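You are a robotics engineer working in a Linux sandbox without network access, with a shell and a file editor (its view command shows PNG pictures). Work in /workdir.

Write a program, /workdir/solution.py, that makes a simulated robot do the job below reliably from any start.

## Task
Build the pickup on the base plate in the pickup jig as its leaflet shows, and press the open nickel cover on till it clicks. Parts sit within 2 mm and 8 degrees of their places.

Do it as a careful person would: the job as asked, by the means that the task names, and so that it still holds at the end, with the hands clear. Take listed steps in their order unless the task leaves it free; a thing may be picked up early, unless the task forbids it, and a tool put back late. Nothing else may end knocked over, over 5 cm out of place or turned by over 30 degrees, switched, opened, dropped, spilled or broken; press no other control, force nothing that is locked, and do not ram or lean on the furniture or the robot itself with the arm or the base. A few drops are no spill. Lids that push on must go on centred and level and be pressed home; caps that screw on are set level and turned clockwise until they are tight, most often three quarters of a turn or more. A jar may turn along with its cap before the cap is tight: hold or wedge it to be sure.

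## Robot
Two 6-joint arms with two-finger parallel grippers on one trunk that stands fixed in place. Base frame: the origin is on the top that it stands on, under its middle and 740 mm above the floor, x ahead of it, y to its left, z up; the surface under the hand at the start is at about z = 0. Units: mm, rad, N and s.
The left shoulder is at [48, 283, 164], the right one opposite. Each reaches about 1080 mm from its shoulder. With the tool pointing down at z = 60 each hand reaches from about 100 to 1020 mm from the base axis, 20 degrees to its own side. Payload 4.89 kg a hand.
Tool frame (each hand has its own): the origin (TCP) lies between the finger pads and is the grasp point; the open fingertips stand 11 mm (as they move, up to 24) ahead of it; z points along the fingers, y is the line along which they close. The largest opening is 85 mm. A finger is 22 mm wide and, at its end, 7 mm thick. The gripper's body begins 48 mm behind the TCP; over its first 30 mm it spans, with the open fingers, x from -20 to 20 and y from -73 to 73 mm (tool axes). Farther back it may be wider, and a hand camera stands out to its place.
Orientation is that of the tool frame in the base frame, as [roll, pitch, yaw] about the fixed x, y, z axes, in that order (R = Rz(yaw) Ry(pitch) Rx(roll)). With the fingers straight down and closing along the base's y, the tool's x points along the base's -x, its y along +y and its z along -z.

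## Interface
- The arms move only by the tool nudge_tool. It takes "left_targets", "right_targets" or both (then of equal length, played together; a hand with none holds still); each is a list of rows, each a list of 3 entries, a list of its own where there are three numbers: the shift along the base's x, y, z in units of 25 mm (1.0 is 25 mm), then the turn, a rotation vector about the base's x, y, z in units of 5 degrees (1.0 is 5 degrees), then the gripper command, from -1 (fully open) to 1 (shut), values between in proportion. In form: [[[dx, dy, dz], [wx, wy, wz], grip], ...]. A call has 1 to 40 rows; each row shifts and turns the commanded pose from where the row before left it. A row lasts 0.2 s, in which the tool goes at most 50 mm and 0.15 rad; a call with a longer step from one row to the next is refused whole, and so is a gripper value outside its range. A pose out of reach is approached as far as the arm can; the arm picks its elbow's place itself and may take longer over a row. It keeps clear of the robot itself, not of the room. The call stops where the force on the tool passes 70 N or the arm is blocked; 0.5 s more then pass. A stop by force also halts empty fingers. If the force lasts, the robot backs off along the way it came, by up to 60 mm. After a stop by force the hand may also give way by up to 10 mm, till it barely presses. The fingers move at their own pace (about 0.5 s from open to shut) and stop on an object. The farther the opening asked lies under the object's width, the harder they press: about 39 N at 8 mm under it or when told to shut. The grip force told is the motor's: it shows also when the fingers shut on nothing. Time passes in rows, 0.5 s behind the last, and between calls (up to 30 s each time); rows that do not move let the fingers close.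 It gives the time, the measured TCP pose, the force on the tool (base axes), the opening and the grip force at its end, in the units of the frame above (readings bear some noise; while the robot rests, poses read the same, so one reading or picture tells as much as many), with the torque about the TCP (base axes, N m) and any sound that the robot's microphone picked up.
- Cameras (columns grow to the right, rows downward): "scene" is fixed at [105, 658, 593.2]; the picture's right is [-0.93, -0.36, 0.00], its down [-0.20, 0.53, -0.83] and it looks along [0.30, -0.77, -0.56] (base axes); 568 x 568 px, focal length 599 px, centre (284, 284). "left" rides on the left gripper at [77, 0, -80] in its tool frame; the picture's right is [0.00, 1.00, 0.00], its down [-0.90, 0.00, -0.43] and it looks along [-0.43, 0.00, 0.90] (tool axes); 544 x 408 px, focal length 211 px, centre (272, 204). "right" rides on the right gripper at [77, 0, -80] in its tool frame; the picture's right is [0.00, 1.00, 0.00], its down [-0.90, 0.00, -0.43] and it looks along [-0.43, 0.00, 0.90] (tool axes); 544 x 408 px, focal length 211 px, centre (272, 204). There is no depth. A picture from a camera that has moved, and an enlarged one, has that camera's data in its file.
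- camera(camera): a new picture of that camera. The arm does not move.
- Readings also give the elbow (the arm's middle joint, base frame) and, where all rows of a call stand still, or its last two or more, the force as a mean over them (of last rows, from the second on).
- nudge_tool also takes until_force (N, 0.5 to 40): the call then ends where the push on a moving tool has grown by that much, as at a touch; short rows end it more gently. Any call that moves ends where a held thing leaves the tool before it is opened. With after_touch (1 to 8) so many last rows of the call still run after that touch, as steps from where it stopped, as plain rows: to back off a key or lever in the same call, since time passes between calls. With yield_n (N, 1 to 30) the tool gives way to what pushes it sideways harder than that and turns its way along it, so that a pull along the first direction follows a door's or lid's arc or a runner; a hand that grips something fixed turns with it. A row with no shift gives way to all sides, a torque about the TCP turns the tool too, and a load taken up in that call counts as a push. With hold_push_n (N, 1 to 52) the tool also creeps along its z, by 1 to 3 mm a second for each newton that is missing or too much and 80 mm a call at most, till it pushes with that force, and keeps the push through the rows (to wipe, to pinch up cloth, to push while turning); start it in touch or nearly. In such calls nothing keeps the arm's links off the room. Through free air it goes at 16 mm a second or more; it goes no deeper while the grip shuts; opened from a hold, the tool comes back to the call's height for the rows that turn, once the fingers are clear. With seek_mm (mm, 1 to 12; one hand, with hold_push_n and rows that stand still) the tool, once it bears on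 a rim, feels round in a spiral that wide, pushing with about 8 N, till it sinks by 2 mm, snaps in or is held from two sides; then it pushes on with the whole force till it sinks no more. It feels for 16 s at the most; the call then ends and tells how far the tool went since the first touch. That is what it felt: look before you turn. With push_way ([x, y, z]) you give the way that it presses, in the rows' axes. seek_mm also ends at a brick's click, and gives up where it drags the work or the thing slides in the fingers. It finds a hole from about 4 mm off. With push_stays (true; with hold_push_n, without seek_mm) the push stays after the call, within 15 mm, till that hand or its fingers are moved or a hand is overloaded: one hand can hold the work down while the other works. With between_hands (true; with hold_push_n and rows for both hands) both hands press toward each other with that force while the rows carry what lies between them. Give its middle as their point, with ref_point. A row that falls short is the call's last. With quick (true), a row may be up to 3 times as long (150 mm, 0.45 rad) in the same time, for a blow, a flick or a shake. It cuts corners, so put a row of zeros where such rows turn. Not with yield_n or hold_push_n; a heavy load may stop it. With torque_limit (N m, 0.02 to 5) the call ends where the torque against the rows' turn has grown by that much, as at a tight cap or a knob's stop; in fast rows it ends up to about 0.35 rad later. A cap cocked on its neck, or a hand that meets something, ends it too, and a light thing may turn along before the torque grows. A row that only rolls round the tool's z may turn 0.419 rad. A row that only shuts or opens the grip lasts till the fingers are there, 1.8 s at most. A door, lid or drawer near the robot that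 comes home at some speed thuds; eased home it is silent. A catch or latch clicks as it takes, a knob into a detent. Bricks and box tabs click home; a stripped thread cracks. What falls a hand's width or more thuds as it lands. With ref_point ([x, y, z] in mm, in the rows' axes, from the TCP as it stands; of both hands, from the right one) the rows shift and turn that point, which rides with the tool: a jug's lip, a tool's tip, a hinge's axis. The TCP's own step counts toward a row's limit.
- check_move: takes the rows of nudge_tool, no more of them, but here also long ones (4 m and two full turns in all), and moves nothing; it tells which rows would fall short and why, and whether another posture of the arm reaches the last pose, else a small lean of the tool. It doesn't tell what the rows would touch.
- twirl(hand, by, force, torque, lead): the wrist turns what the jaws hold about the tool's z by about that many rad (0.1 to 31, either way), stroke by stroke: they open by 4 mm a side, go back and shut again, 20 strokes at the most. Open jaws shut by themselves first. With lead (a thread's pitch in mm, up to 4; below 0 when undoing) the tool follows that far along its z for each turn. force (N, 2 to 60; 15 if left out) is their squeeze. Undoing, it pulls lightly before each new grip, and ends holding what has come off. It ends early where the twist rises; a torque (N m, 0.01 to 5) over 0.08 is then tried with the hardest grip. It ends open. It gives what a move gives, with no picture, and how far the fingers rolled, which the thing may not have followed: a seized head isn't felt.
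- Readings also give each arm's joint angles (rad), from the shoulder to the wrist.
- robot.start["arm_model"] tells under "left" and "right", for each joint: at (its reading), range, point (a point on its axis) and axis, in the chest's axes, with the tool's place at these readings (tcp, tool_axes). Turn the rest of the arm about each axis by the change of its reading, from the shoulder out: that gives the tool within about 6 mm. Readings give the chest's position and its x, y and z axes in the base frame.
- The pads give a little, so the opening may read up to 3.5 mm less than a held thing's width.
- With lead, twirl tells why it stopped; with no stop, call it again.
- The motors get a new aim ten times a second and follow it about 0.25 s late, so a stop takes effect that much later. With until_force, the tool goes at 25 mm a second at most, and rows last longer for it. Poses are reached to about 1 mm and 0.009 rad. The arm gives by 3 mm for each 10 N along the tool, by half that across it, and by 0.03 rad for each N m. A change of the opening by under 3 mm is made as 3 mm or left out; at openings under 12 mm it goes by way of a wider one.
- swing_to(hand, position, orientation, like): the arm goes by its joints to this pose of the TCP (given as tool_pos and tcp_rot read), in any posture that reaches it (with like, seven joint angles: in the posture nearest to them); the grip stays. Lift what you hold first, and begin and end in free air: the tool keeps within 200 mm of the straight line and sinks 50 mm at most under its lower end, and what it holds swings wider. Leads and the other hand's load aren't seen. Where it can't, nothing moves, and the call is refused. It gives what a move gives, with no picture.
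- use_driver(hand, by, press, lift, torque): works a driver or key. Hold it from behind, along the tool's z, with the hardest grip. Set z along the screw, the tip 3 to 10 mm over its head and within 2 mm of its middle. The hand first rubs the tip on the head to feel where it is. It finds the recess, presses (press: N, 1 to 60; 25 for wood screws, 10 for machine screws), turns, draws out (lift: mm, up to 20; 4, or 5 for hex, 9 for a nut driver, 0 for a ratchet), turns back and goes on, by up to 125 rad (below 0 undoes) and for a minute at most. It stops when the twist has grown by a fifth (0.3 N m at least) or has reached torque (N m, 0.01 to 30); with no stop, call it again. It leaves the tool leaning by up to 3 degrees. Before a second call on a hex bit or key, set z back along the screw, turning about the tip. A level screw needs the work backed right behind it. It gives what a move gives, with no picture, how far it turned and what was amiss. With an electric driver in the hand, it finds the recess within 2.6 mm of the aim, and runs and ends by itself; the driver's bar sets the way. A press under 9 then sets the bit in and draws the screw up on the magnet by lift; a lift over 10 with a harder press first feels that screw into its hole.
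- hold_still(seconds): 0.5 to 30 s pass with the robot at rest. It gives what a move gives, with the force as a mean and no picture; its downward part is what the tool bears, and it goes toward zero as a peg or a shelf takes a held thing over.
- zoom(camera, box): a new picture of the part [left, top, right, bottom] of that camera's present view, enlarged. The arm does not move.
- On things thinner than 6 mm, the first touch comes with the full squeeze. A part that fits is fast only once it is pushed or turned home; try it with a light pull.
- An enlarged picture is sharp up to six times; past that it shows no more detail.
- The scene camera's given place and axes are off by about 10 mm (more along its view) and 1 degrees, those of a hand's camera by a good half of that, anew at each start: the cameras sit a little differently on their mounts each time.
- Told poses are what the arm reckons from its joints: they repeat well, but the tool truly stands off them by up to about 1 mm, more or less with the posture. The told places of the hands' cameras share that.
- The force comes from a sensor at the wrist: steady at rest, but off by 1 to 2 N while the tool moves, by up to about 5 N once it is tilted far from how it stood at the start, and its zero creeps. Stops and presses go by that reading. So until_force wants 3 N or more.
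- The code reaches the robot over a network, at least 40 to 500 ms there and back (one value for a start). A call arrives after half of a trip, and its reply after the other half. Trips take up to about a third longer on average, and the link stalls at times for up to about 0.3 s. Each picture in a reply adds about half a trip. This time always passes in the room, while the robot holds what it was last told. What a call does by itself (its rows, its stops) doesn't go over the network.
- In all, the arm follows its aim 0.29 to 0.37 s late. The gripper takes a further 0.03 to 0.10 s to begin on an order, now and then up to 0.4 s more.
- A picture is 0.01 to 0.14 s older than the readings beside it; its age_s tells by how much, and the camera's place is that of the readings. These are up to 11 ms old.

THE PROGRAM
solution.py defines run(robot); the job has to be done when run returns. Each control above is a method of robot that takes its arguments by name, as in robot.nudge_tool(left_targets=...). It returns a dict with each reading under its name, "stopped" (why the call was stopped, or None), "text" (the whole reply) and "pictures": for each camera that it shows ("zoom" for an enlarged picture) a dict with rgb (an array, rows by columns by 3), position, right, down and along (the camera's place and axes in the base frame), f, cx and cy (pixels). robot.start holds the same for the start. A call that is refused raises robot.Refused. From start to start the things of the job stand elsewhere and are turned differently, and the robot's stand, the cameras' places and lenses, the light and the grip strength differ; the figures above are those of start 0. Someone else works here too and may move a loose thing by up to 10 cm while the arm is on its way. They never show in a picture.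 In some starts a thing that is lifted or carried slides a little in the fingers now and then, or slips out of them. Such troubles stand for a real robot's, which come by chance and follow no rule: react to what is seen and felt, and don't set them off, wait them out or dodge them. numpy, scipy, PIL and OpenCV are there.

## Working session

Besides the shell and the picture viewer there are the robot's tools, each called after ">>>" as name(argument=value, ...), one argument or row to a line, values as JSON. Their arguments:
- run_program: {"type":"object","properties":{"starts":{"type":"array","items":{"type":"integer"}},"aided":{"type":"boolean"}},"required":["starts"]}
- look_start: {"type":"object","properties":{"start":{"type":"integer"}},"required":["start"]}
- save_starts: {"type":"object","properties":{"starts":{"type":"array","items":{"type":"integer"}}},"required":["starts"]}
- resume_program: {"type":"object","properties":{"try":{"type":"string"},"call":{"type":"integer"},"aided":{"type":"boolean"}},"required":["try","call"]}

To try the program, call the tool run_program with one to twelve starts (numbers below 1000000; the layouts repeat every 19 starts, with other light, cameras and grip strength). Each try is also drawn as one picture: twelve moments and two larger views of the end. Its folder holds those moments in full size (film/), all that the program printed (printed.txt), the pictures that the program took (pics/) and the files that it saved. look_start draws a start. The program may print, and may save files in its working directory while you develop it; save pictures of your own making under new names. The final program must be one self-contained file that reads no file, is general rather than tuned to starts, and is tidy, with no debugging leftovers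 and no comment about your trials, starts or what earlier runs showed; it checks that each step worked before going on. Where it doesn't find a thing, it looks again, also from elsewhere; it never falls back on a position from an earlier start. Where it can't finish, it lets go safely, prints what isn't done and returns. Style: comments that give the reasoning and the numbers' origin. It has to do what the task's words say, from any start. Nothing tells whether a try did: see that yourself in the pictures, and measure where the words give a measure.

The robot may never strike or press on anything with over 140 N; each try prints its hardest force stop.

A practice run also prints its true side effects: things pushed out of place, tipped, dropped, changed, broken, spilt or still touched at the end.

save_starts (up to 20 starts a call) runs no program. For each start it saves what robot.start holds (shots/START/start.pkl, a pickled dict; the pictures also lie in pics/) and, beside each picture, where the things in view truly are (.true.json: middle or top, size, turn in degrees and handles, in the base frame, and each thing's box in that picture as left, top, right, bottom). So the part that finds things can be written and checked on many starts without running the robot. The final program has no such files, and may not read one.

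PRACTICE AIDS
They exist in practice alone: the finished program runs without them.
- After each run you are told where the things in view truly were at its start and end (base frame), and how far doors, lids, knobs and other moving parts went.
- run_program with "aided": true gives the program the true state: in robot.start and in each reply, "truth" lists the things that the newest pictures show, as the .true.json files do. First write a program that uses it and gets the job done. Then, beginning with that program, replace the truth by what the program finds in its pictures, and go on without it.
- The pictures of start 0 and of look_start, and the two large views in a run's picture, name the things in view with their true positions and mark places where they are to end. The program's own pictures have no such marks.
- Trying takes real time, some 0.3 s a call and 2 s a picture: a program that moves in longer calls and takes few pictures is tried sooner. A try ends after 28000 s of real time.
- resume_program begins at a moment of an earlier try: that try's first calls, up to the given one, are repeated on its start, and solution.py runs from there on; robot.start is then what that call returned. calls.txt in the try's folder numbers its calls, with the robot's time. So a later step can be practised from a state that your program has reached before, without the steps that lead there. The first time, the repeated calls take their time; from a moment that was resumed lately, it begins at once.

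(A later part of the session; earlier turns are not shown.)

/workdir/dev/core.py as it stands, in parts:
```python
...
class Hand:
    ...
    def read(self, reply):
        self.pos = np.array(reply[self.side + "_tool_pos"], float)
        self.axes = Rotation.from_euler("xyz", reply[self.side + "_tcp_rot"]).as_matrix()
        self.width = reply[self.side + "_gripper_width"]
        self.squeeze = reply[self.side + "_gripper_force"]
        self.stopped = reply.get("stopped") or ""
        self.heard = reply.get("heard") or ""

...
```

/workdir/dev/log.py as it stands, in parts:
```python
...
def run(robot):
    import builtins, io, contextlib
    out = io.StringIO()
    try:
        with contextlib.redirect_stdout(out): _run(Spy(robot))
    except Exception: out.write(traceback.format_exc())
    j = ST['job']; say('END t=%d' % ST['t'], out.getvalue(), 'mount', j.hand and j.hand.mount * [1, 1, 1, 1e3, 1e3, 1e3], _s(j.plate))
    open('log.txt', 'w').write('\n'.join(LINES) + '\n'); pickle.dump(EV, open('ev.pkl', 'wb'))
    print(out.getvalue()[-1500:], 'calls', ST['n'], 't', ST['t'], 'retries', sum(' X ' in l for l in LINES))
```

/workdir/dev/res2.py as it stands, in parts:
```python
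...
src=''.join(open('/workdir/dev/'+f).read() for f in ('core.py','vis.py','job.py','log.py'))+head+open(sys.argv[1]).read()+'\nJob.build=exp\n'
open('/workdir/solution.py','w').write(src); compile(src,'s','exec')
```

>>> resume_program(
  try="061_start185",
  call=588,
  aided=true,
)

```text
start 185: the program ran to its end; ended at 963 s after 2 calls; force stops 0; side effects: none; picture: runs/062_start185/film.png
truly, at the start (base frame, mm): bar magnet middle [313.0, 152.0, 16.0], turned -79.0 degrees; maple spacer middle [278.0, 150.0, 16.0], turned -90.0 degrees; maple spacer middle [362.0, 150.0, 16.0], turned -90.0 degrees; cream slug coil middle [251.0, -110.0, 6.0], turned 62.0 degrees; black screw coil middle [185.0, 97.0, 6.0], turned -173.0 degrees; pole slug middle [403.0, -213.0, 7.0], turned -161.0 degrees; open nickel cover middle [473.0, -242.0, 9.0], turned -76.0 degrees; pickup leaflet middle [613.0, 88.0, 133.0], turned -85.0 degrees; resonator leaflet middle [629.0, -600.0, 133.0], turned -90.0 degrees; pickup base plate middle [341.0, -13.0, 24.0], turned -90.0 degrees; brass thumb screw middle [320.0, -447.0, 62.0], turned -90.0 degrees; cover plate middle [320.0, -520.0, 66.0], turned -90.0 degrees; brass thumb screw middle [320.0, -593.0, 62.0], turned -90.0 degrees; resonator ukulele middle [320.0, -677.0, 39.0], turned -90.0 degrees; cracked bridge middle [355.0, -350.0, 8.0], turned -90.0 degrees; brass tuner washer middle [400.0, 340.0, 15.0], turned -90.0 degrees
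truly, at the end (base frame, mm): cream slug coil middle [327.0, -1.0, 35.0], turned 90.0 degrees; black screw coil middle [345.0, -1.0, 35.0], turned -90.0 degrees; pole slug middle [327.0, -26.0, 38.0], turned 138.0 degrees; pole slug middle [326.0, 14.0, 38.0], turned -100.0 degrees; pole slug middle [327.0, -6.0, 38.0], turned 78.0 degrees; pole slug middle [327.0, 4.0, 38.0], turned 110.0 degrees; pole slug middle [327.0, -16.0, 38.0], turned -145.0 degrees; pole slug middle [327.0, 24.0, 38.0], turned 19.0 degrees; open nickel cover middle [336.0, -1.0, 36.0], turned -90.0 degrees; pickup base plate middle [341.0, -14.0, 24.0], turned -90.0 degrees; pickup leaflet middle [613.0, 88.0, 133.0], turned -85.0 degrees; tuner nut middle [250.0, 318.0, 3.0], turned -90.0 degrees; cracked bridge middle [355.0, -350.0, 8.0], turned -90.0 degrees; brass tuner washer middle [400.0, 420.0, 15.0], turned -90.0 degrees; brass thumb screw middle [320.0, -447.0, 62.0], turned -90.0 degrees
left {'name': 'maple spacer', 'centre': [325.0, -2.0, 28.0], 'size': [54.0, 8.0, 4.0], 'yaw': 90.0, 'tilt': 0, 'foot_top_z': [26.0, 30.0]}
left {'name': 'maple spacer', 'centre': [348.0, -1.0, 28.0], 'size': [54.0, 8.0, 4.0], 'yaw': -90.0, 'tilt': 0, 'foot_top_z': [26.0, 30.0]}
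left {'name': 'pickup base plate', 'centre': [341.0, -14.0, 24.0], 'size': [115.0, 53.0, 25.0], 'yaw': -90.0, 'tilt': 0, 'foot_top_z': [12.0, 37.0]}
right {'name': 'maple spacer', 'centre': [325.0, -2.0, 28.0], 'size': [54.0, 8.0, 4.0], 'yaw': 90.0, 'tilt': 0, 'foot_top_z': [26.0, 30.0]}
right {'name': 'maple spacer', 'centre': [348.0, -1.0, 28.0], 'size': [54.0, 8.0, 4.0], 'yaw': -90.0, 'tilt': 0, 'foot_top_z': [26.0, 30.0]}
right {'name': 'pickup base plate', 'centre': [341.0, -14.0, 24.0], 'size': [115.0, 53.0, 25.0], 'yaw': -90.0, 'tilt': 0, 'foot_top_z': [12.0, 37.0]}
```

>>> resume_program(
  try="061_start185",
  call=578,
  aided=true,
)

```text
start 185: the program ran to its end; ended at 943 s after 2 calls; force stops 0; side effects: hb cover is still touched; picture: runs/063_start185/film.png
truly, at the start (base frame, mm): bar magnet middle [313.0, 152.0, 16.0], turned -79.0 degrees; maple spacer middle [278.0, 150.0, 16.0], turned -90.0 degrees; maple spacer middle [362.0, 150.0, 16.0], turned -90.0 degrees; cream slug coil middle [251.0, -110.0, 6.0], turned 62.0 degrees; black screw coil middle [185.0, 97.0, 6.0], turned -173.0 degrees; pole slug middle [403.0, -213.0, 7.0], turned -161.0 degrees; open nickel cover middle [473.0, -242.0, 9.0], turned -76.0 degrees; pickup leaflet middle [613.0, 88.0, 133.0], turned -85.0 degrees; resonator leaflet middle [629.0, -600.0, 133.0], turned -90.0 degrees; pickup base plate middle [341.0, -13.0, 24.0], turned -90.0 degrees; brass thumb screw middle [320.0, -447.0, 62.0], turned -90.0 degrees; cover plate middle [320.0, -520.0, 66.0], turned -90.0 degrees; brass thumb screw middle [320.0, -593.0, 62.0], turned -90.0 degrees; resonator ukulele middle [320.0, -677.0, 39.0], turned -90.0 degrees; cracked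 bridge middle [355.0, -350.0, 8.0], turned -90.0 degrees; brass tuner washer middle [400.0, 340.0, 15.0], turned -90.0 degrees
truly, at the end (base frame, mm): maple spacer middle [323.0, 0.0, 28.0], turned 90.0 degrees; cream slug coil middle [326.0, 0.0, 35.0], turned 90.0 degrees; black screw coil middle [344.0, 0.0, 35.0], turned -91.0 degrees; open nickel cover middle [336.0, -1.0, 61.0], turned -90.0 degrees; pickup base plate middle [341.0, -13.0, 24.0], turned -90.0 degrees; pickup leaflet middle [613.0, 88.0, 133.0], turned -85.0 degrees; tuner nut middle [250.0, 318.0, 3.0], turned -90.0 degrees; cracked bridge middle [355.0, -350.0, 8.0], turned -90.0 degrees; brass tuner washer middle [400.0, 380.0, 15.0], turned -90.0 degrees; brass tuner washer middle [400.0, 420.0, 15.0], turned -90.0 degrees; brass thumb screw middle [320.0, -447.0, 62.0], turned -90.0 degrees
left {'name': 'maple spacer', 'centre': [323.0, 0.0, 28.0], 'size': [54.0, 8.0, 4.0], 'yaw': 90.0, 'tilt': 0, 'foot_top_z': [26.0, 30.0]}
left {'name': 'maple spacer', 'centre': [347.0, 0.0, 28.0], 'size': [54.0, 8.0, 4.0], 'yaw': -90.0, 'tilt': 0, 'foot_top_z': [26.0, 30.0]}
left {'name': 'pickup base plate', 'centre': [341.0, -13.0, 24.0], 'size': [115.0, 53.0, 25.0], 'yaw': -90.0, 'tilt': 0, 'foot_top_z': [12.0, 37.0]}
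right {'name': 'maple spacer', 'centre': [323.0, 0.0, 28.0], 'size': [54.0, 8.0, 4.0], 'yaw': 90.0, 'tilt': 0, 'foot_top_z': [26.0, 30.0]}
right {'name': 'maple spacer', 'centre': [347.0, 0.0, 28.0], 'size': [54.0, 8.0, 4.0], 'yaw': -90.0, 'tilt': 0, 'foot_top_z': [26.0, 30.0]}
right {'name': 'pickup base plate', 'centre': [341.0, -13.0, 24.0], 'size': [115.0, 53.0, 25.0], 'yaw': -90.0, 'tilt': 0, 'foot_top_z': [12.0, 37.0]}
```

```bash
cd /workdir && cat > solution.py <<'E'
def run(robot):
    print({k: v for k, v in robot.start.items() if k.startswith("left") and "joint" not in k or k in ("stopped", "heard")})
    r = robot.camera(camera="left")
    for t in r.get("truth") or []:
        if any(k in t["name"] for k in ("spacer", "base plate", "cover", "coil", "magnet")): print(t["name"], t["centre"], t["yaw"], t["tilt"], t["foot_top_z"])
E
```

```text
(no output)
```

>>> resume_program(
  try="061_start185",
  call=583,
  aided=true,
)

```text
start 185: the program ran to its end; ended at 956 s after 1 calls; force stops 0; side effects: hb cover is still touched; picture: runs/064_start185/film.png
truly, at the start (base frame, mm): bar magnet middle [313.0, 152.0, 16.0], turned -79.0 degrees; maple spacer middle [278.0, 150.0, 16.0], turned -90.0 degrees; maple spacer middle [362.0, 150.0, 16.0], turned -90.0 degrees; cream slug coil middle [251.0, -110.0, 6.0], turned 62.0 degrees; black screw coil middle [185.0, 97.0, 6.0], turned -173.0 degrees; pole slug middle [403.0, -213.0, 7.0], turned -161.0 degrees; open nickel cover middle [473.0, -242.0, 9.0], turned -76.0 degrees; pickup leaflet middle [613.0, 88.0, 133.0], turned -85.0 degrees; resonator leaflet middle [629.0, -600.0, 133.0], turned -90.0 degrees; pickup base plate middle [341.0, -13.0, 24.0],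 turned -90.0 degrees; brass thumb screw middle [320.0, -447.0, 62.0], turned -90.0 degrees; cover plate middle [320.0, -520.0, 66.0], turned -90.0 degrees; brass thumb screw middle [320.0, -593.0, 62.0], turned -90.0 degrees; resonator ukulele middle [320.0, -677.0, 39.0], turned -90.0 degrees; cracked bridge middle [355.0, -350.0, 8.0], turned -90.0 degrees; brass tuner washer middle [400.0, 340.0, 15.0], turned -90.0 degrees
truly, at the end (base frame, mm): cream slug coil middle [327.0, -1.0, 35.0], turned 90.0 degrees; black screw coil middle [345.0, -1.0, 35.0], turned -90.0 degrees; pole slug middle [327.0, -26.0, 38.0], turned 138.0 degrees; pole slug middle [326.0, 14.0, 38.0], turned -100.0 degrees; pole slug middle [327.0, -6.0, 38.0], turned 78.0 degrees; pole slug middle [327.0, 4.0, 38.0], turned 110.0 degrees; pole slug middle [327.0, -16.0, 38.0], turned -145.0 degrees; pole slug middle [327.0, 24.0, 38.0], turned 19.0 degrees; open nickel cover middle [336.0, -1.0, 36.0], turned -90.0 degrees; pickup base plate middle [341.0, -14.0, 24.0], turned -90.0 degrees; pickup leaflet middle [613.0, 88.0, 133.0], turned -85.0 degrees; tuner nut middle [250.0, 318.0, 3.0], turned -90.0 degrees; cracked bridge middle [355.0, -350.0, 8.0], turned -90.0 degrees; brass tuner washer middle [400.0, 380.0, 15.0], turned -90.0 degrees; brass tuner washer middle [400.0, 420.0, 15.0], turned -90.0 degrees; brass thumb screw middle [320.0, -447.0, 62.0], turned -90.0 degrees
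{'stopped': "stopped in row 32 (left hand): the force on the tool changed by as much as was asked; the commanded pose now lies on the row's line, as far along as the tool got", 'left_tool_pos': [336.0, -1.5, 47.7], 'left_tcp_rot': [3.126, -0.016, 3.133], 'left_wrist_force': [-0.5, 0.1, 0.6], 'left_ft_torque': [-0.02, -0.04, 0.02], 'left_gripper_width': 72.8, 'left_gripper_force': 27.2, 'left_elbow': [144.0, 337.1, 572.1]}
cream slug coil [327.0, -1.0, 35.0] 90.0 1 [30.0, 41.0]
black screw coil [345.0, -1.0, 35.0] -90.0 1 [30.0, 41.0]
open nickel cover [336.0, -1.0, 36.0] -90.0 1 [27.0, 46.0]
pickup base plate [341.0, -14.0, 24.0] -90.0 0 [12.0, 37.0]
```

```bash
cd /workdir && cat > solution.py <<'E'
import numpy as np
G = 1 - (73 - 10) / 42.5
def run(robot):
    def mv(d, step, **k):
        d = np.array(d, float); n = int(np.ceil(np.linalg.norm(d) / step))
        return robot.nudge_tool(left_targets=[[list(d / n / 25), [0, 0, 0], G]] * n + [[[0, 0, 0], [0, 0, 0], G]], **k)
    def show(tag):
        r = robot.camera(camera="left")
        print(tag, " | ".join("%s %s y%d t%d" % (t["name"].split()[-1], t["centre"], t["yaw"], t["tilt"]) for t in r.get("truth") or [] if any(k in t["name"] for k in ("spacer", "base plate", "cover", "coil", "magnet"))))
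    print(robot.start["left_tool_pos"], robot.start["left_tcp_rot"], robot.start["left_gripper_width"])
    for depth in (0.7, 6, 10, 13, 16, 18, 19.5, 21.5):
        r = mv([0, 0, -depth], 0.7)
        print(depth, r["left_tool_pos"], r["left_wrist_force"], r["left_ft_torque"], r["stopped"])
        show("  down")
        mv([0, 0, depth], 0.7); mv([0, 0, 15], 5); mv([70, 0, 10], 20); show("  up"); mv([-70, 0, -10], 20); mv([0, 0, -15], 3)
E
```

```text
(no output)
```

>>> resume_program(
  try="061_start185",
  call=582,
  aided=true,
)

```text
start 185: the program ran to its end; ended at 1098 s after 64 calls; force stops 0; side effects: hb cover is still touched; picture: runs/065_start185/film.png
truly, at the start (base frame, mm): bar magnet middle [313.0, 152.0, 16.0], turned -79.0 degrees; maple spacer middle [278.0, 150.0, 16.0], turned -90.0 degrees; maple spacer middle [362.0, 150.0, 16.0], turned -90.0 degrees; cream slug coil middle [251.0, -110.0, 6.0], turned 62.0 degrees; black screw coil middle [185.0, 97.0, 6.0], turned -173.0 degrees; pole slug middle [403.0, -213.0, 7.0], turned -161.0 degrees; open nickel cover middle [473.0, -242.0, 9.0], turned -76.0 degrees; pickup leaflet middle [613.0, 88.0, 133.0], turned -85.0 degrees; resonator leaflet middle [629.0, -600.0, 133.0], turned -90.0 degrees; pickup base plate middle [341.0, -13.0, 24.0], turned -90.0 degrees; brass thumb screw middle [320.0, -447.0, 62.0], turned -90.0 degrees; cover plate middle [320.0, -520.0, 66.0], turned -90.0 degrees; brass thumb screw middle [320.0, -593.0, 62.0], turned -90.0 degrees; resonator ukulele middle [320.0, -677.0, 39.0], turned -90.0 degrees; cracked bridge middle [355.0, -350.0, 8.0], turned -90.0 degrees; brass tuner washer middle [400.0, 340.0, 15.0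], turned -90.0 degrees
truly, at the end (base frame, mm): cream slug coil middle [326.0, -1.0, 35.0], turned 90.0 degrees; black screw coil middle [343.0, 0.0, 35.0], turned -90.0 degrees; pole slug middle [325.0, -26.0, 38.0], turned 138.0 degrees; pole slug middle [325.0, 14.0, 38.0], turned -100.0 degrees; pole slug middle [325.0, -6.0, 38.0], turned 78.0 degrees; pole slug middle [326.0, 4.0, 38.0], turned 110.0 degrees; pole slug middle [326.0, -16.0, 38.0], turned -145.0 degrees; pole slug middle [326.0, 24.0, 38.0], turned 19.0 degrees; open nickel cover middle [332.0, -1.0, 57.0], turned -90.0 degrees; pickup base plate middle [340.0, -13.0, 24.0], turned -90.0 degrees; pickup leaflet middle [613.0, 88.0, 133.0], turned -85.0 degrees; tuner nut middle [250.0, 318.0, 3.0], turned -90.0 degrees; cracked bridge middle [355.0, -350.0, 8.0], turned -90.0 degrees; brass tuner washer middle [400.0, 380.0, 15.0], turned -90.0 degrees; brass tuner washer middle [400.0, 420.0, 15.0], turned -90.0 degrees; brass thumb screw middle [320.0, -447.0, 62.0], turned -90.0 degrees
 [-0.2, -0.2, 0.02] None
  down spacer [323.0, 0.0, 28.0] y90 t0 | coil [327.0, 0.0, 35.0] y90 t1 | coil [345.0, -1.0, 36.0] y-91 t3 | cover [332.0, -1.0, 50.0] y-90 t2 | plate [341.0, -13.0, 24.0] y-90 t0
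  up coil [326.0, 0.0, 35.0] y90 t1 | coil [344.0, 0.0, 35.0] y-90 t1 | cover [402.0, -1.0, 79.0] y-90 t2 | plate [341.0, -13.0, 24.0] y-90 t0
10 [336.5, -2.0, 61.3] [-2.7, 0.4, 10.7] [-0.09, -0.18, 0.03] None
  down coil [327.0, 0.0, 35.0] y90 t0 | coil [345.0, -1.0, 35.0] y-90 t4 | cover [332.0, -2.0, 49.0] y-90 t1 | plate [341.0, -13.0, 24.0] y-90 t0
  up coil [327.0, 0.0, 35.0] y90 t1 | coil [344.0, 0.0, 35.0] y-90 t1 | cover [402.0, -1.0, 79.0] y-90 t1 | plate [341.0, -13.0, 24.0] y-90 t0
13 [337.1, -1.9, 57.3] [-1.9, 0.5, 8.0] [-0.18, -0.21, 0.03] None
  down coil [328.0, -1.0, 38.0] y89 t6 | coil [346.0, -1.0, 36.0] y-90 t8 | cover [333.0, -2.0, 46.0] y-90 t9 | plate [341.0, -14.0, 25.0] y-90 t6
  up coil [327.0, -1.0, 35.0] y90 t1 | coil [345.0, 0.0, 35.0] y-90 t1 | cover [402.0, -1.0, 81.0] y-90 t9 | plate [341.0, -13.0, 24.0] y-90 t0
16 [336.4, -1.6, 54.1] [-1.1, 0.1, 7.1] [-0.14, -0.25, 0.0] None
  down coil [327.0, 0.0, 36.0] y90 t0 | coil [345.0, 0.0, 35.0] y-90 t5 | cover [333.0, -1.0, 44.0] y-90 t14 | plate [341.0, -13.0, 24.0] y-90 t1
  up coil [327.0, 0.0, 35.0] y90 t1 | coil [345.0, 0.0, 35.0] y-90 t1 | cover [402.0, -1.0, 81.0] y-90 t14 | plate [341.0, -13.0, 24.0] y-90 t0
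18 [337.1, -1.4, 52.0] [0.0, -0.3, 7.0] [-0.09, -0.29, 0.03] None
  down coil [327.0, -1.0, 35.0] y90 t1 | coil [345.0, -1.0, 36.0] y-90 t13 | cover [333.0, -1.0, 42.0] y-90 t19 | plate [341.0, -13.0, 24.0] y-90 t0
  up coil [326.0, 0.0, 35.0] y90 t1 | coil [344.0, -1.0, 35.0] y-90 t1 | cover [402.0, 0.0, 81.0] y-90 t19 | plate [340.0, -13.0, 24.0] y-90 t0
19.5 [336.9, -1.4, 50.7] [1.1, 1.0, 7.3] [-0.12, -0.24, 0.04] None
  down coil [326.0, -1.0, 35.0] y90 t1 | coil [344.0, -1.0, 36.0] y-90 t15 | cover [333.0, -1.0, 41.0] y-90 t20 | plate [340.0, -14.0, 24.0] y-90 t0
  up coil [326.0, -1.0, 35.0] y90 t1 | coil [344.0, 0.0, 35.0] y-90 t1 | cover [401.0, -1.0, 82.0] y-90 t20 | plate [340.0, -13.0, 24.0] y-90 t0
21.5 [336.9, -1.4, 50.7] [0.1, 3.5, 14.3] [-0.18, -0.12, -0.09] None
  down coil [326.0, -1.0, 35.0] y90 t1 | coil [344.0, -1.0, 36.0] y-90 t15 | cover [333.0, -1.0, 41.0] y-90 t20 | plate [340.0, -13.0, 24.0] y-90 t0
  up coil [326.0, -1.0, 35.0] y90 t1 | coil [343.0, 0.0, 35.0] y-90 t1 | cover [402.0, -1.0, 82.0] y-90 t20 | plate [340.0, -13.0, 24.0] y-90 t0
```

```bash
cd /workdir && head -14 runs/065_start185/printed.txt; ls runs/065_start185/pics | head
```

```text
[335.8, -1.1, 66.3] [3.123, -0.017, 3.133] 72.8
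0.7 [335.8, -1.1, 66.3] [-0.9, -0.2, -0.8] [0.04, -0.12, 0.0] None
  down spacer [323.0, 0.0, 28.0] y90 t0 | coil [326.0, 0.0, 35.0] y90 t1 | coil [344.0, 0.0, 35.0] y-91 t1 | cover [336.0, -1.0, 55.0] y-90 t2 | plate [341.0, -13.0, 24.0] y-90 t0
  up coil [326.0, 0.0, 35.0] y90 t1 | coil [344.0, 0.0, 35.0] y-91 t1 | cover [406.0, -1.0, 80.0] y-90 t2 | plate [341.0, -13.0, 24.0] y-90 t0
6 [336.3, -1.7, 62.4] [-1.2, 0.8, 3.5] [-0.2, -0.2, 0.02] None
  down spacer [323.0, 0.0, 28.0] y90 t0 | coil [327.0, 0.0, 35.0] y90 t1 | coil [345.0, -1.0, 36.0] y-91 t3 | cover [332.0, -1.0, 50.0] y-90 t2 | plate [341.0, -13.0, 24.0] y-90 t0
  up coil [326.0, 0.0, 35.0] y90 t1 | coil [344.0, 0.0, 35.0] y-90 t1 | cover [402.0, -1.0, 79.0] y-90 t2 | plate [341.0, -13.0, 24.0] y-90 t0
10 [336.5, -2.0, 61.3] [-2.7, 0.4, 10.7] [-0.09, -0.18, 0.03] None
  down coil [327.0, 0.0, 35.0] y90 t0 | coil [345.0, -1.0, 35.0] y-90 t4 | cover [332.0, -2.0, 49.0] y-90 t1 | plate [341.0, -13.0, 24.0] y-90 t0
  up coil [327.0, 0.0, 35.0] y90 t1 | coil [344.0, 0.0, 35.0] y-90 t1 | cover [402.0, -1.0, 79.0] y-90 t1 | plate [341.0, -13.0, 24.0] y-90 t0
13 [337.1, -1.9, 57.3] [-1.9, 0.5, 8.0] [-0.18, -0.21, 0.03] None
  down coil [328.0, -1.0, 38.0] y89 t6 | coil [346.0, -1.0, 36.0] y-90 t8 | cover [333.0, -2.0, 46.0] y-90 t9 | plate [341.0, -14.0, 25.0] y-90 t6
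  up coil [327.0, -1.0, 35.0] y90 t1 | coil [345.0, 0.0, 35.0] y-90 t1 | cover [402.0, -1.0, 81.0] y-90 t9 | plate [341.0, -13.0, 24.0] y-90 t0
16 [336.4, -1.6, 54.1] [-1.1, 0.1, 7.1] [-0.14, -0.25, 0.0] None
638_left.json
638_left.png
642_left.json
642_left.png
646_left.json
646_left.png
650_left.json
650_left.png
654_left.json
654_left.png
```

```bash
cd /workdir && cat > dev/e_cov.py <<'E'
import numpy as np
G = [1 - (73 - 10) / 42.5]
def run(robot):
    def mv(d, step, w=(0, 0, 0), **k):
        d = np.array(d, float); n = max(1, int(np.ceil(np.linalg.norm(d) / step)))
        r = robot.nudge_tool(left_targets=[[list(d / n / 25), list(np.array(w) / 5 / n), G[0]]] * n + [[[0, 0, 0], [0, 0, 0], G[0]]], **k)
        print("mv", d, r["left_tool_pos"], r["left_tcp_rot"], r["left_wrist_force"], r["left_ft_torque"], r["left_gripper_width"], (r["stopped"] or "")[:20], r.get("heard"))
        return r
    def show(tag):
        r = robot.camera(camera="left")
        print(tag, " | ".join("%s %s y%d t%d" % (t["name"].split()[-1], [int(c) for c in t["centre"]], t["yaw"], t["tilt"]) for t in r.get("truth") or [] if any(k in t["name"] for k in ("spacer", "base plate", "cover", "coil", "magnet"))))
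    def opn(w):
        G[0] = 1 - w / 42.5; mv([0, 0, 0], 1)
    EXP
E
python - <<'E'
s=open('/workdir/dev/e_cov.py').read().replace('EXP','''mv([0,0,19],0.7); show("up"); mv([0,0,10],2); show("up")''')
open('/workdir/solution.py','w').write(s)
E
```

```text
(no output)
```

>>> resume_program(
  try="061_start185",
  call=583,
  aided=true,
)

```text
start 185: the program ran to its end; ended at 965 s after 4 calls; force stops 0; side effects: hb cover is still touched; picture: runs/066_start185/film.png
truly, at the start (base frame, mm): bar magnet middle [313.0, 152.0, 16.0], turned -79.0 degrees; maple spacer middle [278.0, 150.0, 16.0], turned -90.0 degrees; maple spacer middle [362.0, 150.0, 16.0], turned -90.0 degrees; cream slug coil middle [251.0, -110.0, 6.0], turned 62.0 degrees; black screw coil middle [185.0, 97.0, 6.0], turned -173.0 degrees; pole slug middle [403.0, -213.0, 7.0], turned -161.0 degrees; open nickel cover middle [473.0, -242.0, 9.0], turned -76.0 degrees; pickup leaflet middle [613.0, 88.0, 133.0], turned -85.0 degrees; resonator leaflet middle [629.0, -600.0, 133.0], turned -90.0 degrees; pickup base plate middle [341.0, -13.0, 24.0], turned -90.0 degrees; brass thumb screw middle [320.0, -447.0, 62.0], turned -90.0 degrees; cover plate middle [320.0, -520.0, 66.0], turned -90.0 degrees; brass thumb screw middle [320.0, -593.0, 62.0], turned -90.0 degrees; resonator ukulele middle [320.0, -677.0, 39.0], turned -90.0 degrees; cracked bridge middle [355.0, -350.0, 8.0], turned -90.0 degrees; brass tuner washer middle [400.0, 340.0, 15.0], turned -90.0 degrees
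truly, at the end (base frame, mm): cream slug coil middle [327.0, -1.0, 35.0], turned 90.0 degrees; black screw coil middle [345.0, -1.0, 35.0], turned -90.0 degrees; open nickel cover middle [336.0, -1.0, 66.0], turned -90.0 degrees; pickup base plate middle [341.0, -14.0, 24.0], turned -90.0 degrees; pickup leaflet middle [613.0, 88.0, 133.0], turned -85.0 degrees; tuner nut middle [250.0, 318.0, 3.0], turned -90.0 degrees; cracked bridge middle [355.0, -350.0, 8.0], turned -90.0 degrees; brass tuner washer middle [400.0, 380.0, 15.0], turned -90.0 degrees; brass tuner washer middle [400.0, 420.0, 15.0], turned -90.0 degrees; brass thumb screw middle [320.0, -447.0, 62.0], turned -90.0 degrees
mv [ 0.  0. 19.] [336.1, -1.5, 67.0] [3.126, -0.016, 3.133] [-0.7, 0.2, -1.2] [-0.01, -0.1, 0.0] 72.8  None
up coil [327, -1, 35] y90 t1 | coil [345, -1, 35] y-90 t1 | cover [336, -1, 55] y-90 t1 | plate [341, -14, 24] y-90 t0
mv [ 0.  0. 10.] [335.9, -1.3, 77.2] [3.126, -0.016, 3.133] [-0.3, -0.5, -1.1] [0.07, -0.05, -0.01] 72.8  None
up coil [327, -1, 35] y90 t1 | coil [345, -1, 35] y-90 t1 | cover [336, -1, 66] y-90 t1 | plate [341, -14, 24] y-90 t0
```

```bash
cd /workdir && python - <<'E'
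s=open('/workdir/dev/e_cov.py').read().replace('EXP','''
    for d in (4, 2, 2, 2, 2, 2, 1, 1, 1, 1, 1, 1, 1):
        mv([0,0,-d],0.7, until_force=6); show("down")
''')
open('/workdir/solution.py','w').write(s)
E
```

```text
(no output)
```

>>> resume_program(
  try="061_start185",
  call=582,
  aided=true,
)

```text
start 185: the program ran to its end; ended at 976 s after 26 calls; force stops 0; side effects: hb cover is still touched; picture: runs/067_start185/film.png
truly, at the start (base frame, mm): bar magnet middle [313.0, 152.0, 16.0], turned -79.0 degrees; maple spacer middle [278.0, 150.0, 16.0], turned -90.0 degrees; maple spacer middle [362.0, 150.0, 16.0], turned -90.0 degrees; cream slug coil middle [251.0, -110.0, 6.0], turned 62.0 degrees; black screw coil middle [185.0, 97.0, 6.0], turned -173.0 degrees; pole slug middle [403.0, -213.0, 7.0], turned -161.0 degrees; open nickel cover middle [473.0, -242.0, 9.0], turned -76.0 degrees; pickup leaflet middle [613.0, 88.0, 133.0], turned -85.0 degrees; resonator leaflet middle [629.0, -600.0, 133.0], turned -90.0 degrees; pickup base plate middle [341.0, -13.0, 24.0], turned -90.0 degrees; brass thumb screw middle [320.0, -447.0, 62.0], turned -90.0 degrees; cover plate middle [320.0, -520.0, 66.0], turned -90.0 degrees; brass thumb screw middle [320.0, -593.0, 62.0], turned -90.0 degrees; resonator ukulele middle [320.0, -677.0, 39.0], turned -90.0 degrees; cracked bridge middle [355.0, -350.0, 8.0], turned -90.0 degrees; brass tuner washer middle [400.0, 340.0, 15.0], turned -90.0 degrees
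truly, at the end (base frame, mm): cream slug coil middle [327.0, -1.0, 35.0], turned 90.0 degrees; black screw coil middle [345.0, -1.0, 35.0], turned -90.0 degrees; pole slug middle [326.0, -27.0, 38.0], turned 138.0 degrees; pole slug middle [326.0, 14.0, 38.0], turned -100.0 degrees; pole slug middle [326.0, -6.0, 38.0], turned 77.0 degrees; pole slug middle [327.0, 4.0, 38.0], turned 110.0 degrees; pole slug middle [327.0, -17.0, 38.0], turned -145.0 degrees; pole slug middle [327.0, 24.0, 38.0], turned 18.0 degrees; open nickel cover middle [336.0, -1.0, 36.0], turned -90.0 degrees; pickup base plate middle [341.0, -14.0, 24.0], turned -90.0 degrees; pickup leaflet middle [613.0, 88.0, 133.0], turned -85.0 degrees; tuner nut middle [250.0, 318.0, 3.0], turned -90.0 degrees; cracked bridge middle [355.0, -350.0, 8.0], turned -90.0 degrees; brass tuner washer middle [400.0, 380.0, 15.0], turned -90.0 degrees; brass tuner washer middle [400.0, 420.0, 15.0], turned -90.0 degrees; brass thumb screw middle [320.0, -447.0, 62.0], turned -90.0 degrees
own spacer [323, 0, 28] y90 t0 | coil [326, 0, 35] y90 t1 | coil [344, 0, 35] y-91 t1 | cover [336, -1, 47] y-90 t2 | plate [341, -13, 24] y-90 t0
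mv [ 0.  0. -2.] [336.1, -1.1, 56.4] [3.122, -0.018, 3.133] [-0.7, 0.0, -1.2] [0.01, -0.1, 0.02] 72.8  None
down spacer [323, 0, 28] y90 t0 | coil [326, 0, 35] y90 t1 | coil [344, 0, 35] y-91 t1 | cover [336, -1, 45] y-90 t2 | plate [341, -13, 24] y-90 t0
mv [ 0.  0. -2.] [336.1, -1.3, 54.2] [3.122, -0.018, 3.133] [-0.7, 0.4, -0.9] [-0.03, -0.11, 0.01] 72.8  None
down spacer [323, 0, 28] y90 t0 | coil [326, 0, 35] y90 t0 | coil [344, 0, 35] y-91 t0 | cover [336, -1, 43] y-90 t2 | plate [341, -13, 24] y-90 t0
mv [ 0.  0. -2.] [335.9, -1.1, 52.1] [3.122, -0.018, 3.133] [-1.0, -0.2, -1.0] [0.07, -0.15, 0.01] 72.8  None
down coil [326, 0, 35] y90 t0 | coil [344, 0, 35] y-91 t0 | cover [336, -1, 41] y-90 t2 | plate [341, -13, 24] y-90 t0
mv [ 0.  0. -1.] [335.8, -1.3, 51.0] [3.122, -0.018, 3.133] [-0.6, 0.1, -0.8] [0.01, -0.08, 0.01] 72.8  None
down coil [326, 0, 35] y90 t0 | coil [344, 0, 35] y-91 t0 | cover [336, -1, 40] y-90 t2 | plate [341, -13, 24] y-90 t0
mv [ 0.  0. -1.] [335.9, -1.3, 49.9] [3.122, -0.018, 3.133] [-0.7, 0.1, -0.3] [0.01, -0.09, 0.03] 72.8  None
down coil [326, 0, 35] y90 t0 | coil [344, 0, 35] y-91 t0 | cover [336, -1, 38] y-90 t2 | plate [341, -13, 24] y-90 t0
mv [ 0.  0. -1.] [336.2, -1.2, 49.1] [3.122, -0.018, 3.133] [-0.7, -0.4, -0.8] [0.09, -0.11, 0.01] 72.8  None
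down coil [327, -1, 35] y89 t1 | coil [345, -1, 35] y-90 t0 | cover [336, -1, 37] y-90 t2 | plate [341, -14, 24] y-90 t0
mv [ 0.  0. -1.] [336.2, -1.2, 47.8] [3.122, -0.018, 3.133] [-0.5, -0.2, -1.0] [0.04, -0.06, 0.02] 72.8  None
down coil [327, -1, 35] y89 t1 | coil [345, -1, 35] y-90 t1 | cover [336, -1, 36] y-90 t2 | plate [341, -14, 24] y-90 t0
mv [ 0.  0. -1.] [336.3, -1.3, 47.6] [3.124, -0.017, 3.133] [-0.8, -0.3, 1.5] [-0.01, -0.14, 0.01] 72.8  None
down coil [327, -1, 35] y89 t1 | coil [345, -1, 35] y-90 t1 | cover [336, -1, 36] y-90 t1 | plate [341, -14, 24] y-90 t0
mv [ 0.  0. -1.] [336.3, -1.4, 47.4] [3.126, -0.016, 3.133] [-1.2, 0.1, 3.9] [-0.03, -0.15, 0.01] 72.8  None
down coil [327, -1, 35] y89 t1 | coil [345, -1, 35] y-90 t1 | cover [336, -1, 36] y-90 t1 | plate [341, -14, 24] y-90 t0
mv [ 0.  0. -1.] [336.4, -1.5, 47.4] [3.126, -0.016, 3.133] [-1.4, -0.2, 4.2] [-0.02, -0.22, 0.03] 72.8  None
down coil [327, -1, 35] y90 t1 | coil [345, -1, 35] y-90 t1 | cover [336, -1, 36] y-90 t1 | plate [341, -14, 24] y-90 t0
```

```bash
cd /workdir && cat runs/067_start185/printed.txt
```

```text
mv [ 0.  0. -4.] [336.0, -1.1, 62.4] [3.122, -0.02, 3.133] [-0.4, -0.1, -0.8] [0.02, -0.06, 0.0] 72.8  None
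down spacer [323, 0, 28] y90 t0 | coil [326, 0, 35] y90 t1 | coil [344, 0, 35] y-91 t1 | cover [336, -1, 51] y-90 t2 | plate [341, -13, 24] y-90 t0
mv [ 0.  0. -2.] [335.8, -0.9, 60.3] [3.122, -0.018, 3.133] [-1.0, 0.0, -0.9] [0.02, -0.14, 0.0] 72.8  None
down spacer [323, 0, 28] y90 t0 | coil [326, 0, 35] y90 t1 | coil [344, 0, 35] y-91 t1 | cover [336, -1, 49] y-90 t2 | plate [341, -13, 24] y-90 t0
mv [ 0.  0. -2.] [335.9, -1.2, 58.4] [3.122, -0.018, 3.133] [-0.5, -0.2, -1.4] [0.03, -0.07, 0.0] 72.8  None
down spacer [323, 0, 28] y90 t0 | coil [326, 0, 35] y90 t1 | coil [344, 0, 35] y-91 t1 | cover [336, -1, 47] y-90 t2 | plate [341, -13, 24] y-90 t0
mv [ 0.  0. -2.] [336.1, -1.1, 56.4] [3.122, -0.018, 3.133] [-0.7, 0.0, -1.2] [0.01, -0.1, 0.02] 72.8  None
down spacer [323, 0, 28] y90 t0 | coil [326, 0, 35] y90 t1 | coil [344, 0, 35] y-91 t1 | cover [336, -1, 45] y-90 t2 | plate [341, -13, 24] y-90 t0
mv [ 0.  0. -2.] [336.1, -1.3, 54.2] [3.122, -0.018, 3.133] [-0.7, 0.4, -0.9] [-0.03, -0.11, 0.01] 72.8  None
down spacer [323, 0, 28] y90 t0 | coil [326, 0, 35] y90 t0 | coil [344, 0, 35] y-91 t0 | cover [336, -1, 43] y-90 t2 | plate [341, -13, 24] y-90 t0
mv [ 0.  0. -2.] [335.9, -1.1, 52.1] [3.122, -0.018, 3.133] [-1.0, -0.2, -1.0] [0.07, -0.15, 0.01] 72.8  None
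down coil [326, 0, 35] y90 t0 | coil [344, 0, 35] y-91 t0 | cover [336, -1, 41] y-90 t2 | plate [341, -13, 24] y-90 t0
mv [ 0.  0. -1.] [335.8, -1.3, 51.0] [3.122, -0.018, 3.133] [-0.6, 0.1, -0.8] [0.01, -0.08, 0.01] 72.8  None
down coil [326, 0, 35] y90 t0 | coil [344, 0, 35] y-91 t0 | cover [336, -1, 40] y-90 t2 | plate [341, -13, 24] y-90 t0
mv [ 0.  0. -1.] [335.9, -1.3, 49.9] [3.122, -0.018, 3.133] [-0.7, 0.1, -0.3] [0.01, -0.09, 0.03] 72.8  None
down coil [326, 0, 35] y90 t0 | coil [344, 0, 35] y-91 t0 | cover [336, -1, 38] y-90 t2 | plate [341, -13, 24] y-90 t0
mv [ 0.  0. -1.] [336.2, -1.2, 49.1] [3.122, -0.018, 3.133] [-0.7, -0.4, -0.8] [0.09, -0.11, 0.01] 72.8  None
down coil [327, -1, 35] y89 t1 | coil [345, -1, 35] y-90 t0 | cover [336, -1, 37] y-90 t2 | plate [341, -14, 24] y-90 t0
mv [ 0.  0. -1.] [336.2, -1.2, 47.8] [3.122, -0.018, 3.133] [-0.5, -0.2, -1.0] [0.04, -0.06, 0.02] 72.8  None
down coil [327, -1, 35] y89 t1 | coil [345, -1, 35] y-90 t1 | cover [336, -1, 36] y-90 t2 | plate [341, -14, 24] y-90 t0
mv [ 0.  0. -1.] [336.3, -1.3, 47.6] [3.124, -0.017, 3.133] [-0.8, -0.3, 1.5] [-0.01, -0.14, 0.01] 72.8  None
down coil [327, -1, 35] y89 t1 | coil [345, -1, 35] y-90 t1 | cover [336, -1, 36] y-90 t1 | plate [341, -14, 24] y-90 t0
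mv [ 0.  0. -1.] [336.3, -1.4, 47.4] [3.126, -0.016, 3.133] [-1.2, 0.1, 3.9] [-0.03, -0.15, 0.01] 72.8  None
down coil [327, -1, 35] y89 t1 | coil [345, -1, 35] y-90 t1 | cover [336, -1, 36] y-90 t1 | plate [341, -14, 24] y-90 t0
mv [ 0.  0. -1.] [336.4, -1.5, 47.4] [3.126, -0.016, 3.133] [-1.4, -0.2, 4.2] [-0.02, -0.22, 0.03] 72.8  None
down coil [327, -1, 35] y90 t1 | coil [345, -1, 35] y-90 t1 | cover [336, -1, 36] y-90 t1 | plate [341, -14, 24] y-90 t0
```

```bash
cd /workdir
python - <<'E'
s=open('/workdir/dev/e_cov.py').read().replace('EXP','''
    mv([0,0,-15.8],0.7, until_force=6); show("down")
    opn(81); show("open")
    mv([0,0,20],5); mv([30,0,25],15); show("up")
''')
open('/workdir/solution.py','w').write(s)
E
```

```text
(no output)
```

>>> resume_program(
  try="061_start185",
  call=582,
  aided=true,
)

```text
start 185: the program ran to its end; ended at 960 s after 7 calls; force stops 0; side effects: none; picture: runs/068_start185/film.png
truly, at the start (base frame, mm): bar magnet middle [313.0, 152.0, 16.0], turned -79.0 degrees; maple spacer middle [278.0, 150.0, 16.0], turned -90.0 degrees; maple spacer middle [362.0, 150.0, 16.0], turned -90.0 degrees; cream slug coil middle [251.0, -110.0, 6.0], turned 62.0 degrees; black screw coil middle [185.0, 97.0, 6.0], turned -173.0 degrees; pole slug middle [403.0, -213.0, 7.0], turned -161.0 degrees; open nickel cover middle [473.0, -242.0, 9.0], turned -76.0 degrees; pickup leaflet middle [613.0, 88.0, 133.0], turned -85.0 degrees; resonator leaflet middle [629.0, -600.0, 133.0], turned -90.0 degrees; pickup base plate middle [341.0, -13.0, 24.0], turned -90.0 degrees; brass thumb screw middle [320.0, -447.0, 62.0], turned -90.0 degrees; cover plate middle [320.0, -520.0, 66.0], turned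 -90.0 degrees; brass thumb screw middle [320.0, -593.0, 62.0], turned -90.0 degrees; resonator ukulele middle [320.0, -677.0, 39.0], turned -90.0 degrees; cracked bridge middle [355.0, -350.0, 8.0], turned -90.0 degrees; brass tuner washer middle [400.0, 340.0, 15.0], turned -90.0 degrees
truly, at the end (base frame, mm): cream slug coil middle [326.0, 0.0, 35.0], turned 90.0 degrees; black screw coil middle [344.0, 0.0, 35.0], turned -91.0 degrees; pole slug middle [326.0, -25.0, 38.0], turned 138.0 degrees; pole slug middle [326.0, 15.0, 38.0], turned -100.0 degrees; pole slug middle [326.0, -5.0, 38.0], turned 78.0 degrees; pole slug middle [326.0, 5.0, 38.0], turned 110.0 degrees; pole slug middle [326.0, -15.0, 38.0], turned -145.0 degrees; pole slug middle [326.0, 25.0, 38.0], turned 18.0 degrees; open nickel cover middle [335.0, 0.0, 36.0], turned -90.0 degrees; pickup base plate middle [341.0, -13.0, 24.0], turned -90.0 degrees; pickup leaflet middle [613.0, 88.0, 133.0], turned -85.0 degrees; tuner nut middle [250.0, 318.0, 3.0], turned -90.0 degrees; cracked bridge middle [355.0, -350.0, 8.0], turned -90.0 degrees; brass tuner washer middle [400.0, 420.0, 15.0], turned -90.0 degrees; brass thumb screw middle [320.0, -447.0, 62.0], turned -90.0 degrees
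mv [  0.    0.  -15.8] [336.2, -1.3, 50.2] [3.123, -0.017, 3.133] [-0.7, 0.6, -0.3] [-0.08, -0.1, 0.01] 72.8  None
down coil [327, 0, 35] y90 t0 | coil [344, 0, 35] y-91 t0 | cover [336, -1, 39] y-90 t2 | plate [341, -13, 24] y-90 t0
mv [0. 0. 0.] [336.2, -1.3, 50.2] [3.123, -0.017, 3.133] [-0.7, 0.8, -0.1] [-0.09, -0.1, 0.02] 81.6  None
open coil [326, 0, 35] y90 t1 | coil [344, 0, 35] y-91 t0 | cover [335, 0, 36] y-90 t0 | plate [341, -13, 24] y-90 t0
mv [ 0.  0. 20.] [336.0, -1.2, 70.3] [3.123, -0.017, 3.133] [-0.4, -0.5, -1.7] [0.09, -0.04, -0.01] 82.0  None
mv [30.  0. 25.] [366.2, -1.2, 95.4] [3.123, -0.017, 3.133] [-0.6, -0.2, -1.2] [0.03, -0.09, -0.01] 82.0  None
up coil [326, 0, 35] y90 t1 | coil [344, 0, 35] y-91 t0 | cover [335, 0, 36] y-90 t0 | plate [341, -13, 24] y-90 t0
```

```bash
cd /workdir && python - <<'E'
s=open('/workdir/dev/e_cov.py').read().replace('EXP','''
    import builtins
    P=[np.array([335.8,-1.1,66.3])]
    def to(p, step, **k):
        r = mv(np.array(p)-P[0], step, **k); P[0]=np.array(r["left_tool_pos"]) if r["stopped"] else np.array(p,float)
    def look(tag):
        to([*P[0][:2],70],5); to([366,0,95],15); show(tag); to([336,0,220],30); show(tag)
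    offs=[(1.3,-1.2),(-1.3,1.2),(1.3,1.2),(-1.3,-1.2)]
    for z in (50.8, 45.5):
        for dx,dy in offs:
            to([335.3+dx,-0.2+dy,66.3],3); to([335.3+dx,-0.2+dy,z],0.7,until_force=6); show("down")
            opn(81); look("RESULT z%.1f %s"%(z,(dx,dy)))
            to([335.3,-0.2,70],30); to([335.3,-0.2,47.5],3); opn(63); to([335.3,-0.2,66.3],2); show("lifted")
''')
open('/workdir/solution.py','w').write(s)
E
```

```text
(no output)
```

>>> resume_program(
  try="061_start185",
  call=582,
  aided=true,
)

```text
start 185: the program ran to its end; ended at 1142 s after 112 calls; force stops 0; side effects: hb cover is still touched; picture: runs/069_start185/film.png
truly, at the start (base frame, mm): bar magnet middle [313.0, 152.0, 16.0], turned -79.0 degrees; maple spacer middle [278.0, 150.0, 16.0], turned -90.0 degrees; maple spacer middle [362.0, 150.0, 16.0], turned -90.0 degrees; cream slug coil middle [251.0, -110.0, 6.0], turned 62.0 degrees; black screw coil middle [185.0, 97.0, 6.0], turned -173.0 degrees; pole slug middle [403.0, -213.0, 7.0], turned -161.0 degrees; open nickel cover middle [473.0, -242.0, 9.0], turned -76.0 degrees; pickup leaflet middle [613.0, 88.0, 133.0], turned -85.0 degrees; resonator leaflet middle [629.0, -600.0, 133.0], turned -90.0 degrees; pickup base plate middle [341.0, -13.0, 24.0], turned -90.0 degrees; brass thumb screw middle [320.0, -447.0, 62.0], turned -90.0 degrees; cover plate middle [320.0, -520.0, 66.0], turned -90.0 degrees; brass thumb screw middle [320.0, -593.0, 62.0], turned -90.0 degrees; resonator ukulele middle [320.0, -677.0, 39.0], turned -90.0 degrees; cracked bridge middle [355.0, -350.0, 8.0], turned -90.0 degrees; brass tuner washer middle [400.0, 340.0, 15.0], turned -90.0 degrees
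truly, at the end (base frame, mm): cream slug coil middle [326.0, 0.0, 35.0], turned 90.0 degrees; black screw coil middle [345.0, 0.0, 35.0], turned -90.0 degrees; pole slug middle [327.0, -25.0, 38.0], turned 135.0 degrees; pole slug middle [326.0, 15.0, 38.0], turned -102.0 degrees; pole slug middle [326.0, -5.0, 38.0], turned 76.0 degrees; pole slug middle [326.0, 5.0, 38.0], turned 109.0 degrees; pole slug middle [326.0, -15.0, 38.0], turned -135.0 degrees; pole slug middle [326.0, 25.0, 38.0], turned 17.0 degrees; open nickel cover middle [329.0, 0.0, 60.0], turned -90.0 degrees; pickup base plate middle [341.0, -13.0, 24.0], turned -90.0 degrees; pickup leaflet middle [613.0, 88.0, 133.0], turned -85.0 degrees; tuner nut middle [250.0, 318.0, 3.0], turned -90.0 degrees; cracked bridge middle [355.0, -350.0, 8.0], turned -90.0 degrees; brass tuner washer middle [400.0, 380.0, 15.0], turned -90.0 degrees; brass tuner washer middle [400.0, 420.0, 15.0], turned -90.0 degrees; brass thumb screw middle [320.0, -447.0, 62.0], turned -90.0 degrees
te [341, -13, 24] y-90 t0
mv [-30.   0. 125.] [335.8, 0.8, 219.8] [3.117, -0.019, 3.131] [-0.2, -0.9, -1.7] [0.15, -0.03, -0.02] 81.6  None
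RESULT z45.5 (1.3, 1.2) coil [327, 1, 35] y91 t1 | coil [345, 0, 35] y-90 t1 | cover [331, 0, 42] y-91 t23 | plate [341, -13, 24] y-90 t0
mv [  -0.7   -0.2 -150. ] [335.7, 0.4, 69.4] [3.117, -0.019, 3.131] [-0.7, 0.0, -0.9] [0.01, -0.1, 0.0] 81.6  None
mv [  0.    0.  -22.5] [335.9, 0.1, 46.8] [3.117, -0.019, 3.131] [-0.7, 0.7, -0.5] [-0.07, -0.1, 0.01] 81.6  None
mv [0. 0. 0.] [335.9, 0.1, 47.0] [3.117, -0.019, 3.131] [-0.9, 0.5, 1.0] [-0.05, -0.11, 0.01] 72.8  None
mv [ 0.   0.  18.8] [335.7, 0.5, 66.0] [3.117, -0.019, 3.131] [-0.5, -0.1, -1.5] [0.03, -0.08, 0.0] 72.8  None
lifted coil [326, 1, 35] y90 t1 | coil [345, 1, 35] y-90 t1 | cover [331, 1, 60] y-91 t22 | plate [341, -12, 24] y-90 t0
mv [-1.3 -1.2  0. ] [334.0, -0.9, 65.7] [3.117, -0.019, 3.131] [0.0, -0.2, -1.6] [0.05, 0.01, 0.0] 72.8  None
mv [  0.    0.  -20.8] [333.6, -0.3, 57.5] [3.114, -0.021, 3.131] [-1.3, 0.7, 0.8] [0.1, -0.02, 0.02] 72.8 stopped in row 17 (l None
down coil [326, 1, 40] y89 t10 | coil [345, 0, 35] y-90 t1 | cover [329, 0, 52] y-91 t22 | plate [341, -13, 24] y-90 t0
mv [0. 0. 0.] [334.0, -0.4, 56.4] [3.117, -0.019, 3.131] [0.1, 0.4, -1.4] [-0.04, 0.01, 0.0] 81.6  None
mv [ 0.   0.  12.5] [333.9, -0.6, 69.8] [3.117, -0.019, 3.131] [-0.7, -0.1, -1.1] [0.02, -0.08, -0.02] 82.0  None
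mv [32.4  0.3 25. ] [366.3, -0.0, 94.8] [3.117, -0.019, 3.131] [-1.0, -0.1, -0.7] [0.02, -0.16, 0.0] 82.0  None
RESULT z45.5 (-1.3, -1.2) coil [326, 1, 35] y90 t1 | coil [345, 0, 35] y-90 t1 | cover [329, 0, 41] y-90 t23 | plate [341, -13, 24] y-90 t0
mv [-30.   0. 125.] [336.6, -0.6, 219.4] [3.117, -0.019, 3.131] [-0.8, 0.5, -1.0] [-0.05, -0.12, -0.03] 82.0  None
RESULT z45.5 (-1.3, -1.2) coil [326, 1, 35] y90 t1 | coil [345, 0, 35] y-90 t1 | cover [329, 0, 41] y-90 t23 | plate [341, -13, 24] y-90 t0
mv [  -0.7   -0.2 -150. ] [335.8, 0.0, 69.2] [3.117, -0.019, 3.131] [-0.5, -0.7, 0.2] [0.1, -0.07, 0.0] 81.6  None
mv [  0.    0.  -22.5] [336.3, -0.1, 47.3] [3.117, -0.019, 3.131] [0.1, 0.0, -0.2] [0.02, 0.0, 0.01] 81.6  None
mv [0. 0. 0.] [336.3, -0.1, 47.5] [3.119, -0.019, 3.131] [-0.3, 0.2, 0.1] [-0.05, -0.03, 0.01] 72.8  None
mv [ 0.   0.  18.8] [335.9, -0.5, 66.2] [3.117, -0.019, 3.131] [-1.9, 0.4, -1.4] [-0.05, -0.28, -0.01] 72.8  None
lifted coil [326, 0, 35] y90 t1 | coil [345, 0, 35] y-90 t1 | cover [329, 0, 60] y-90 t23 | plate [341, -13, 24] y-90 t0
```

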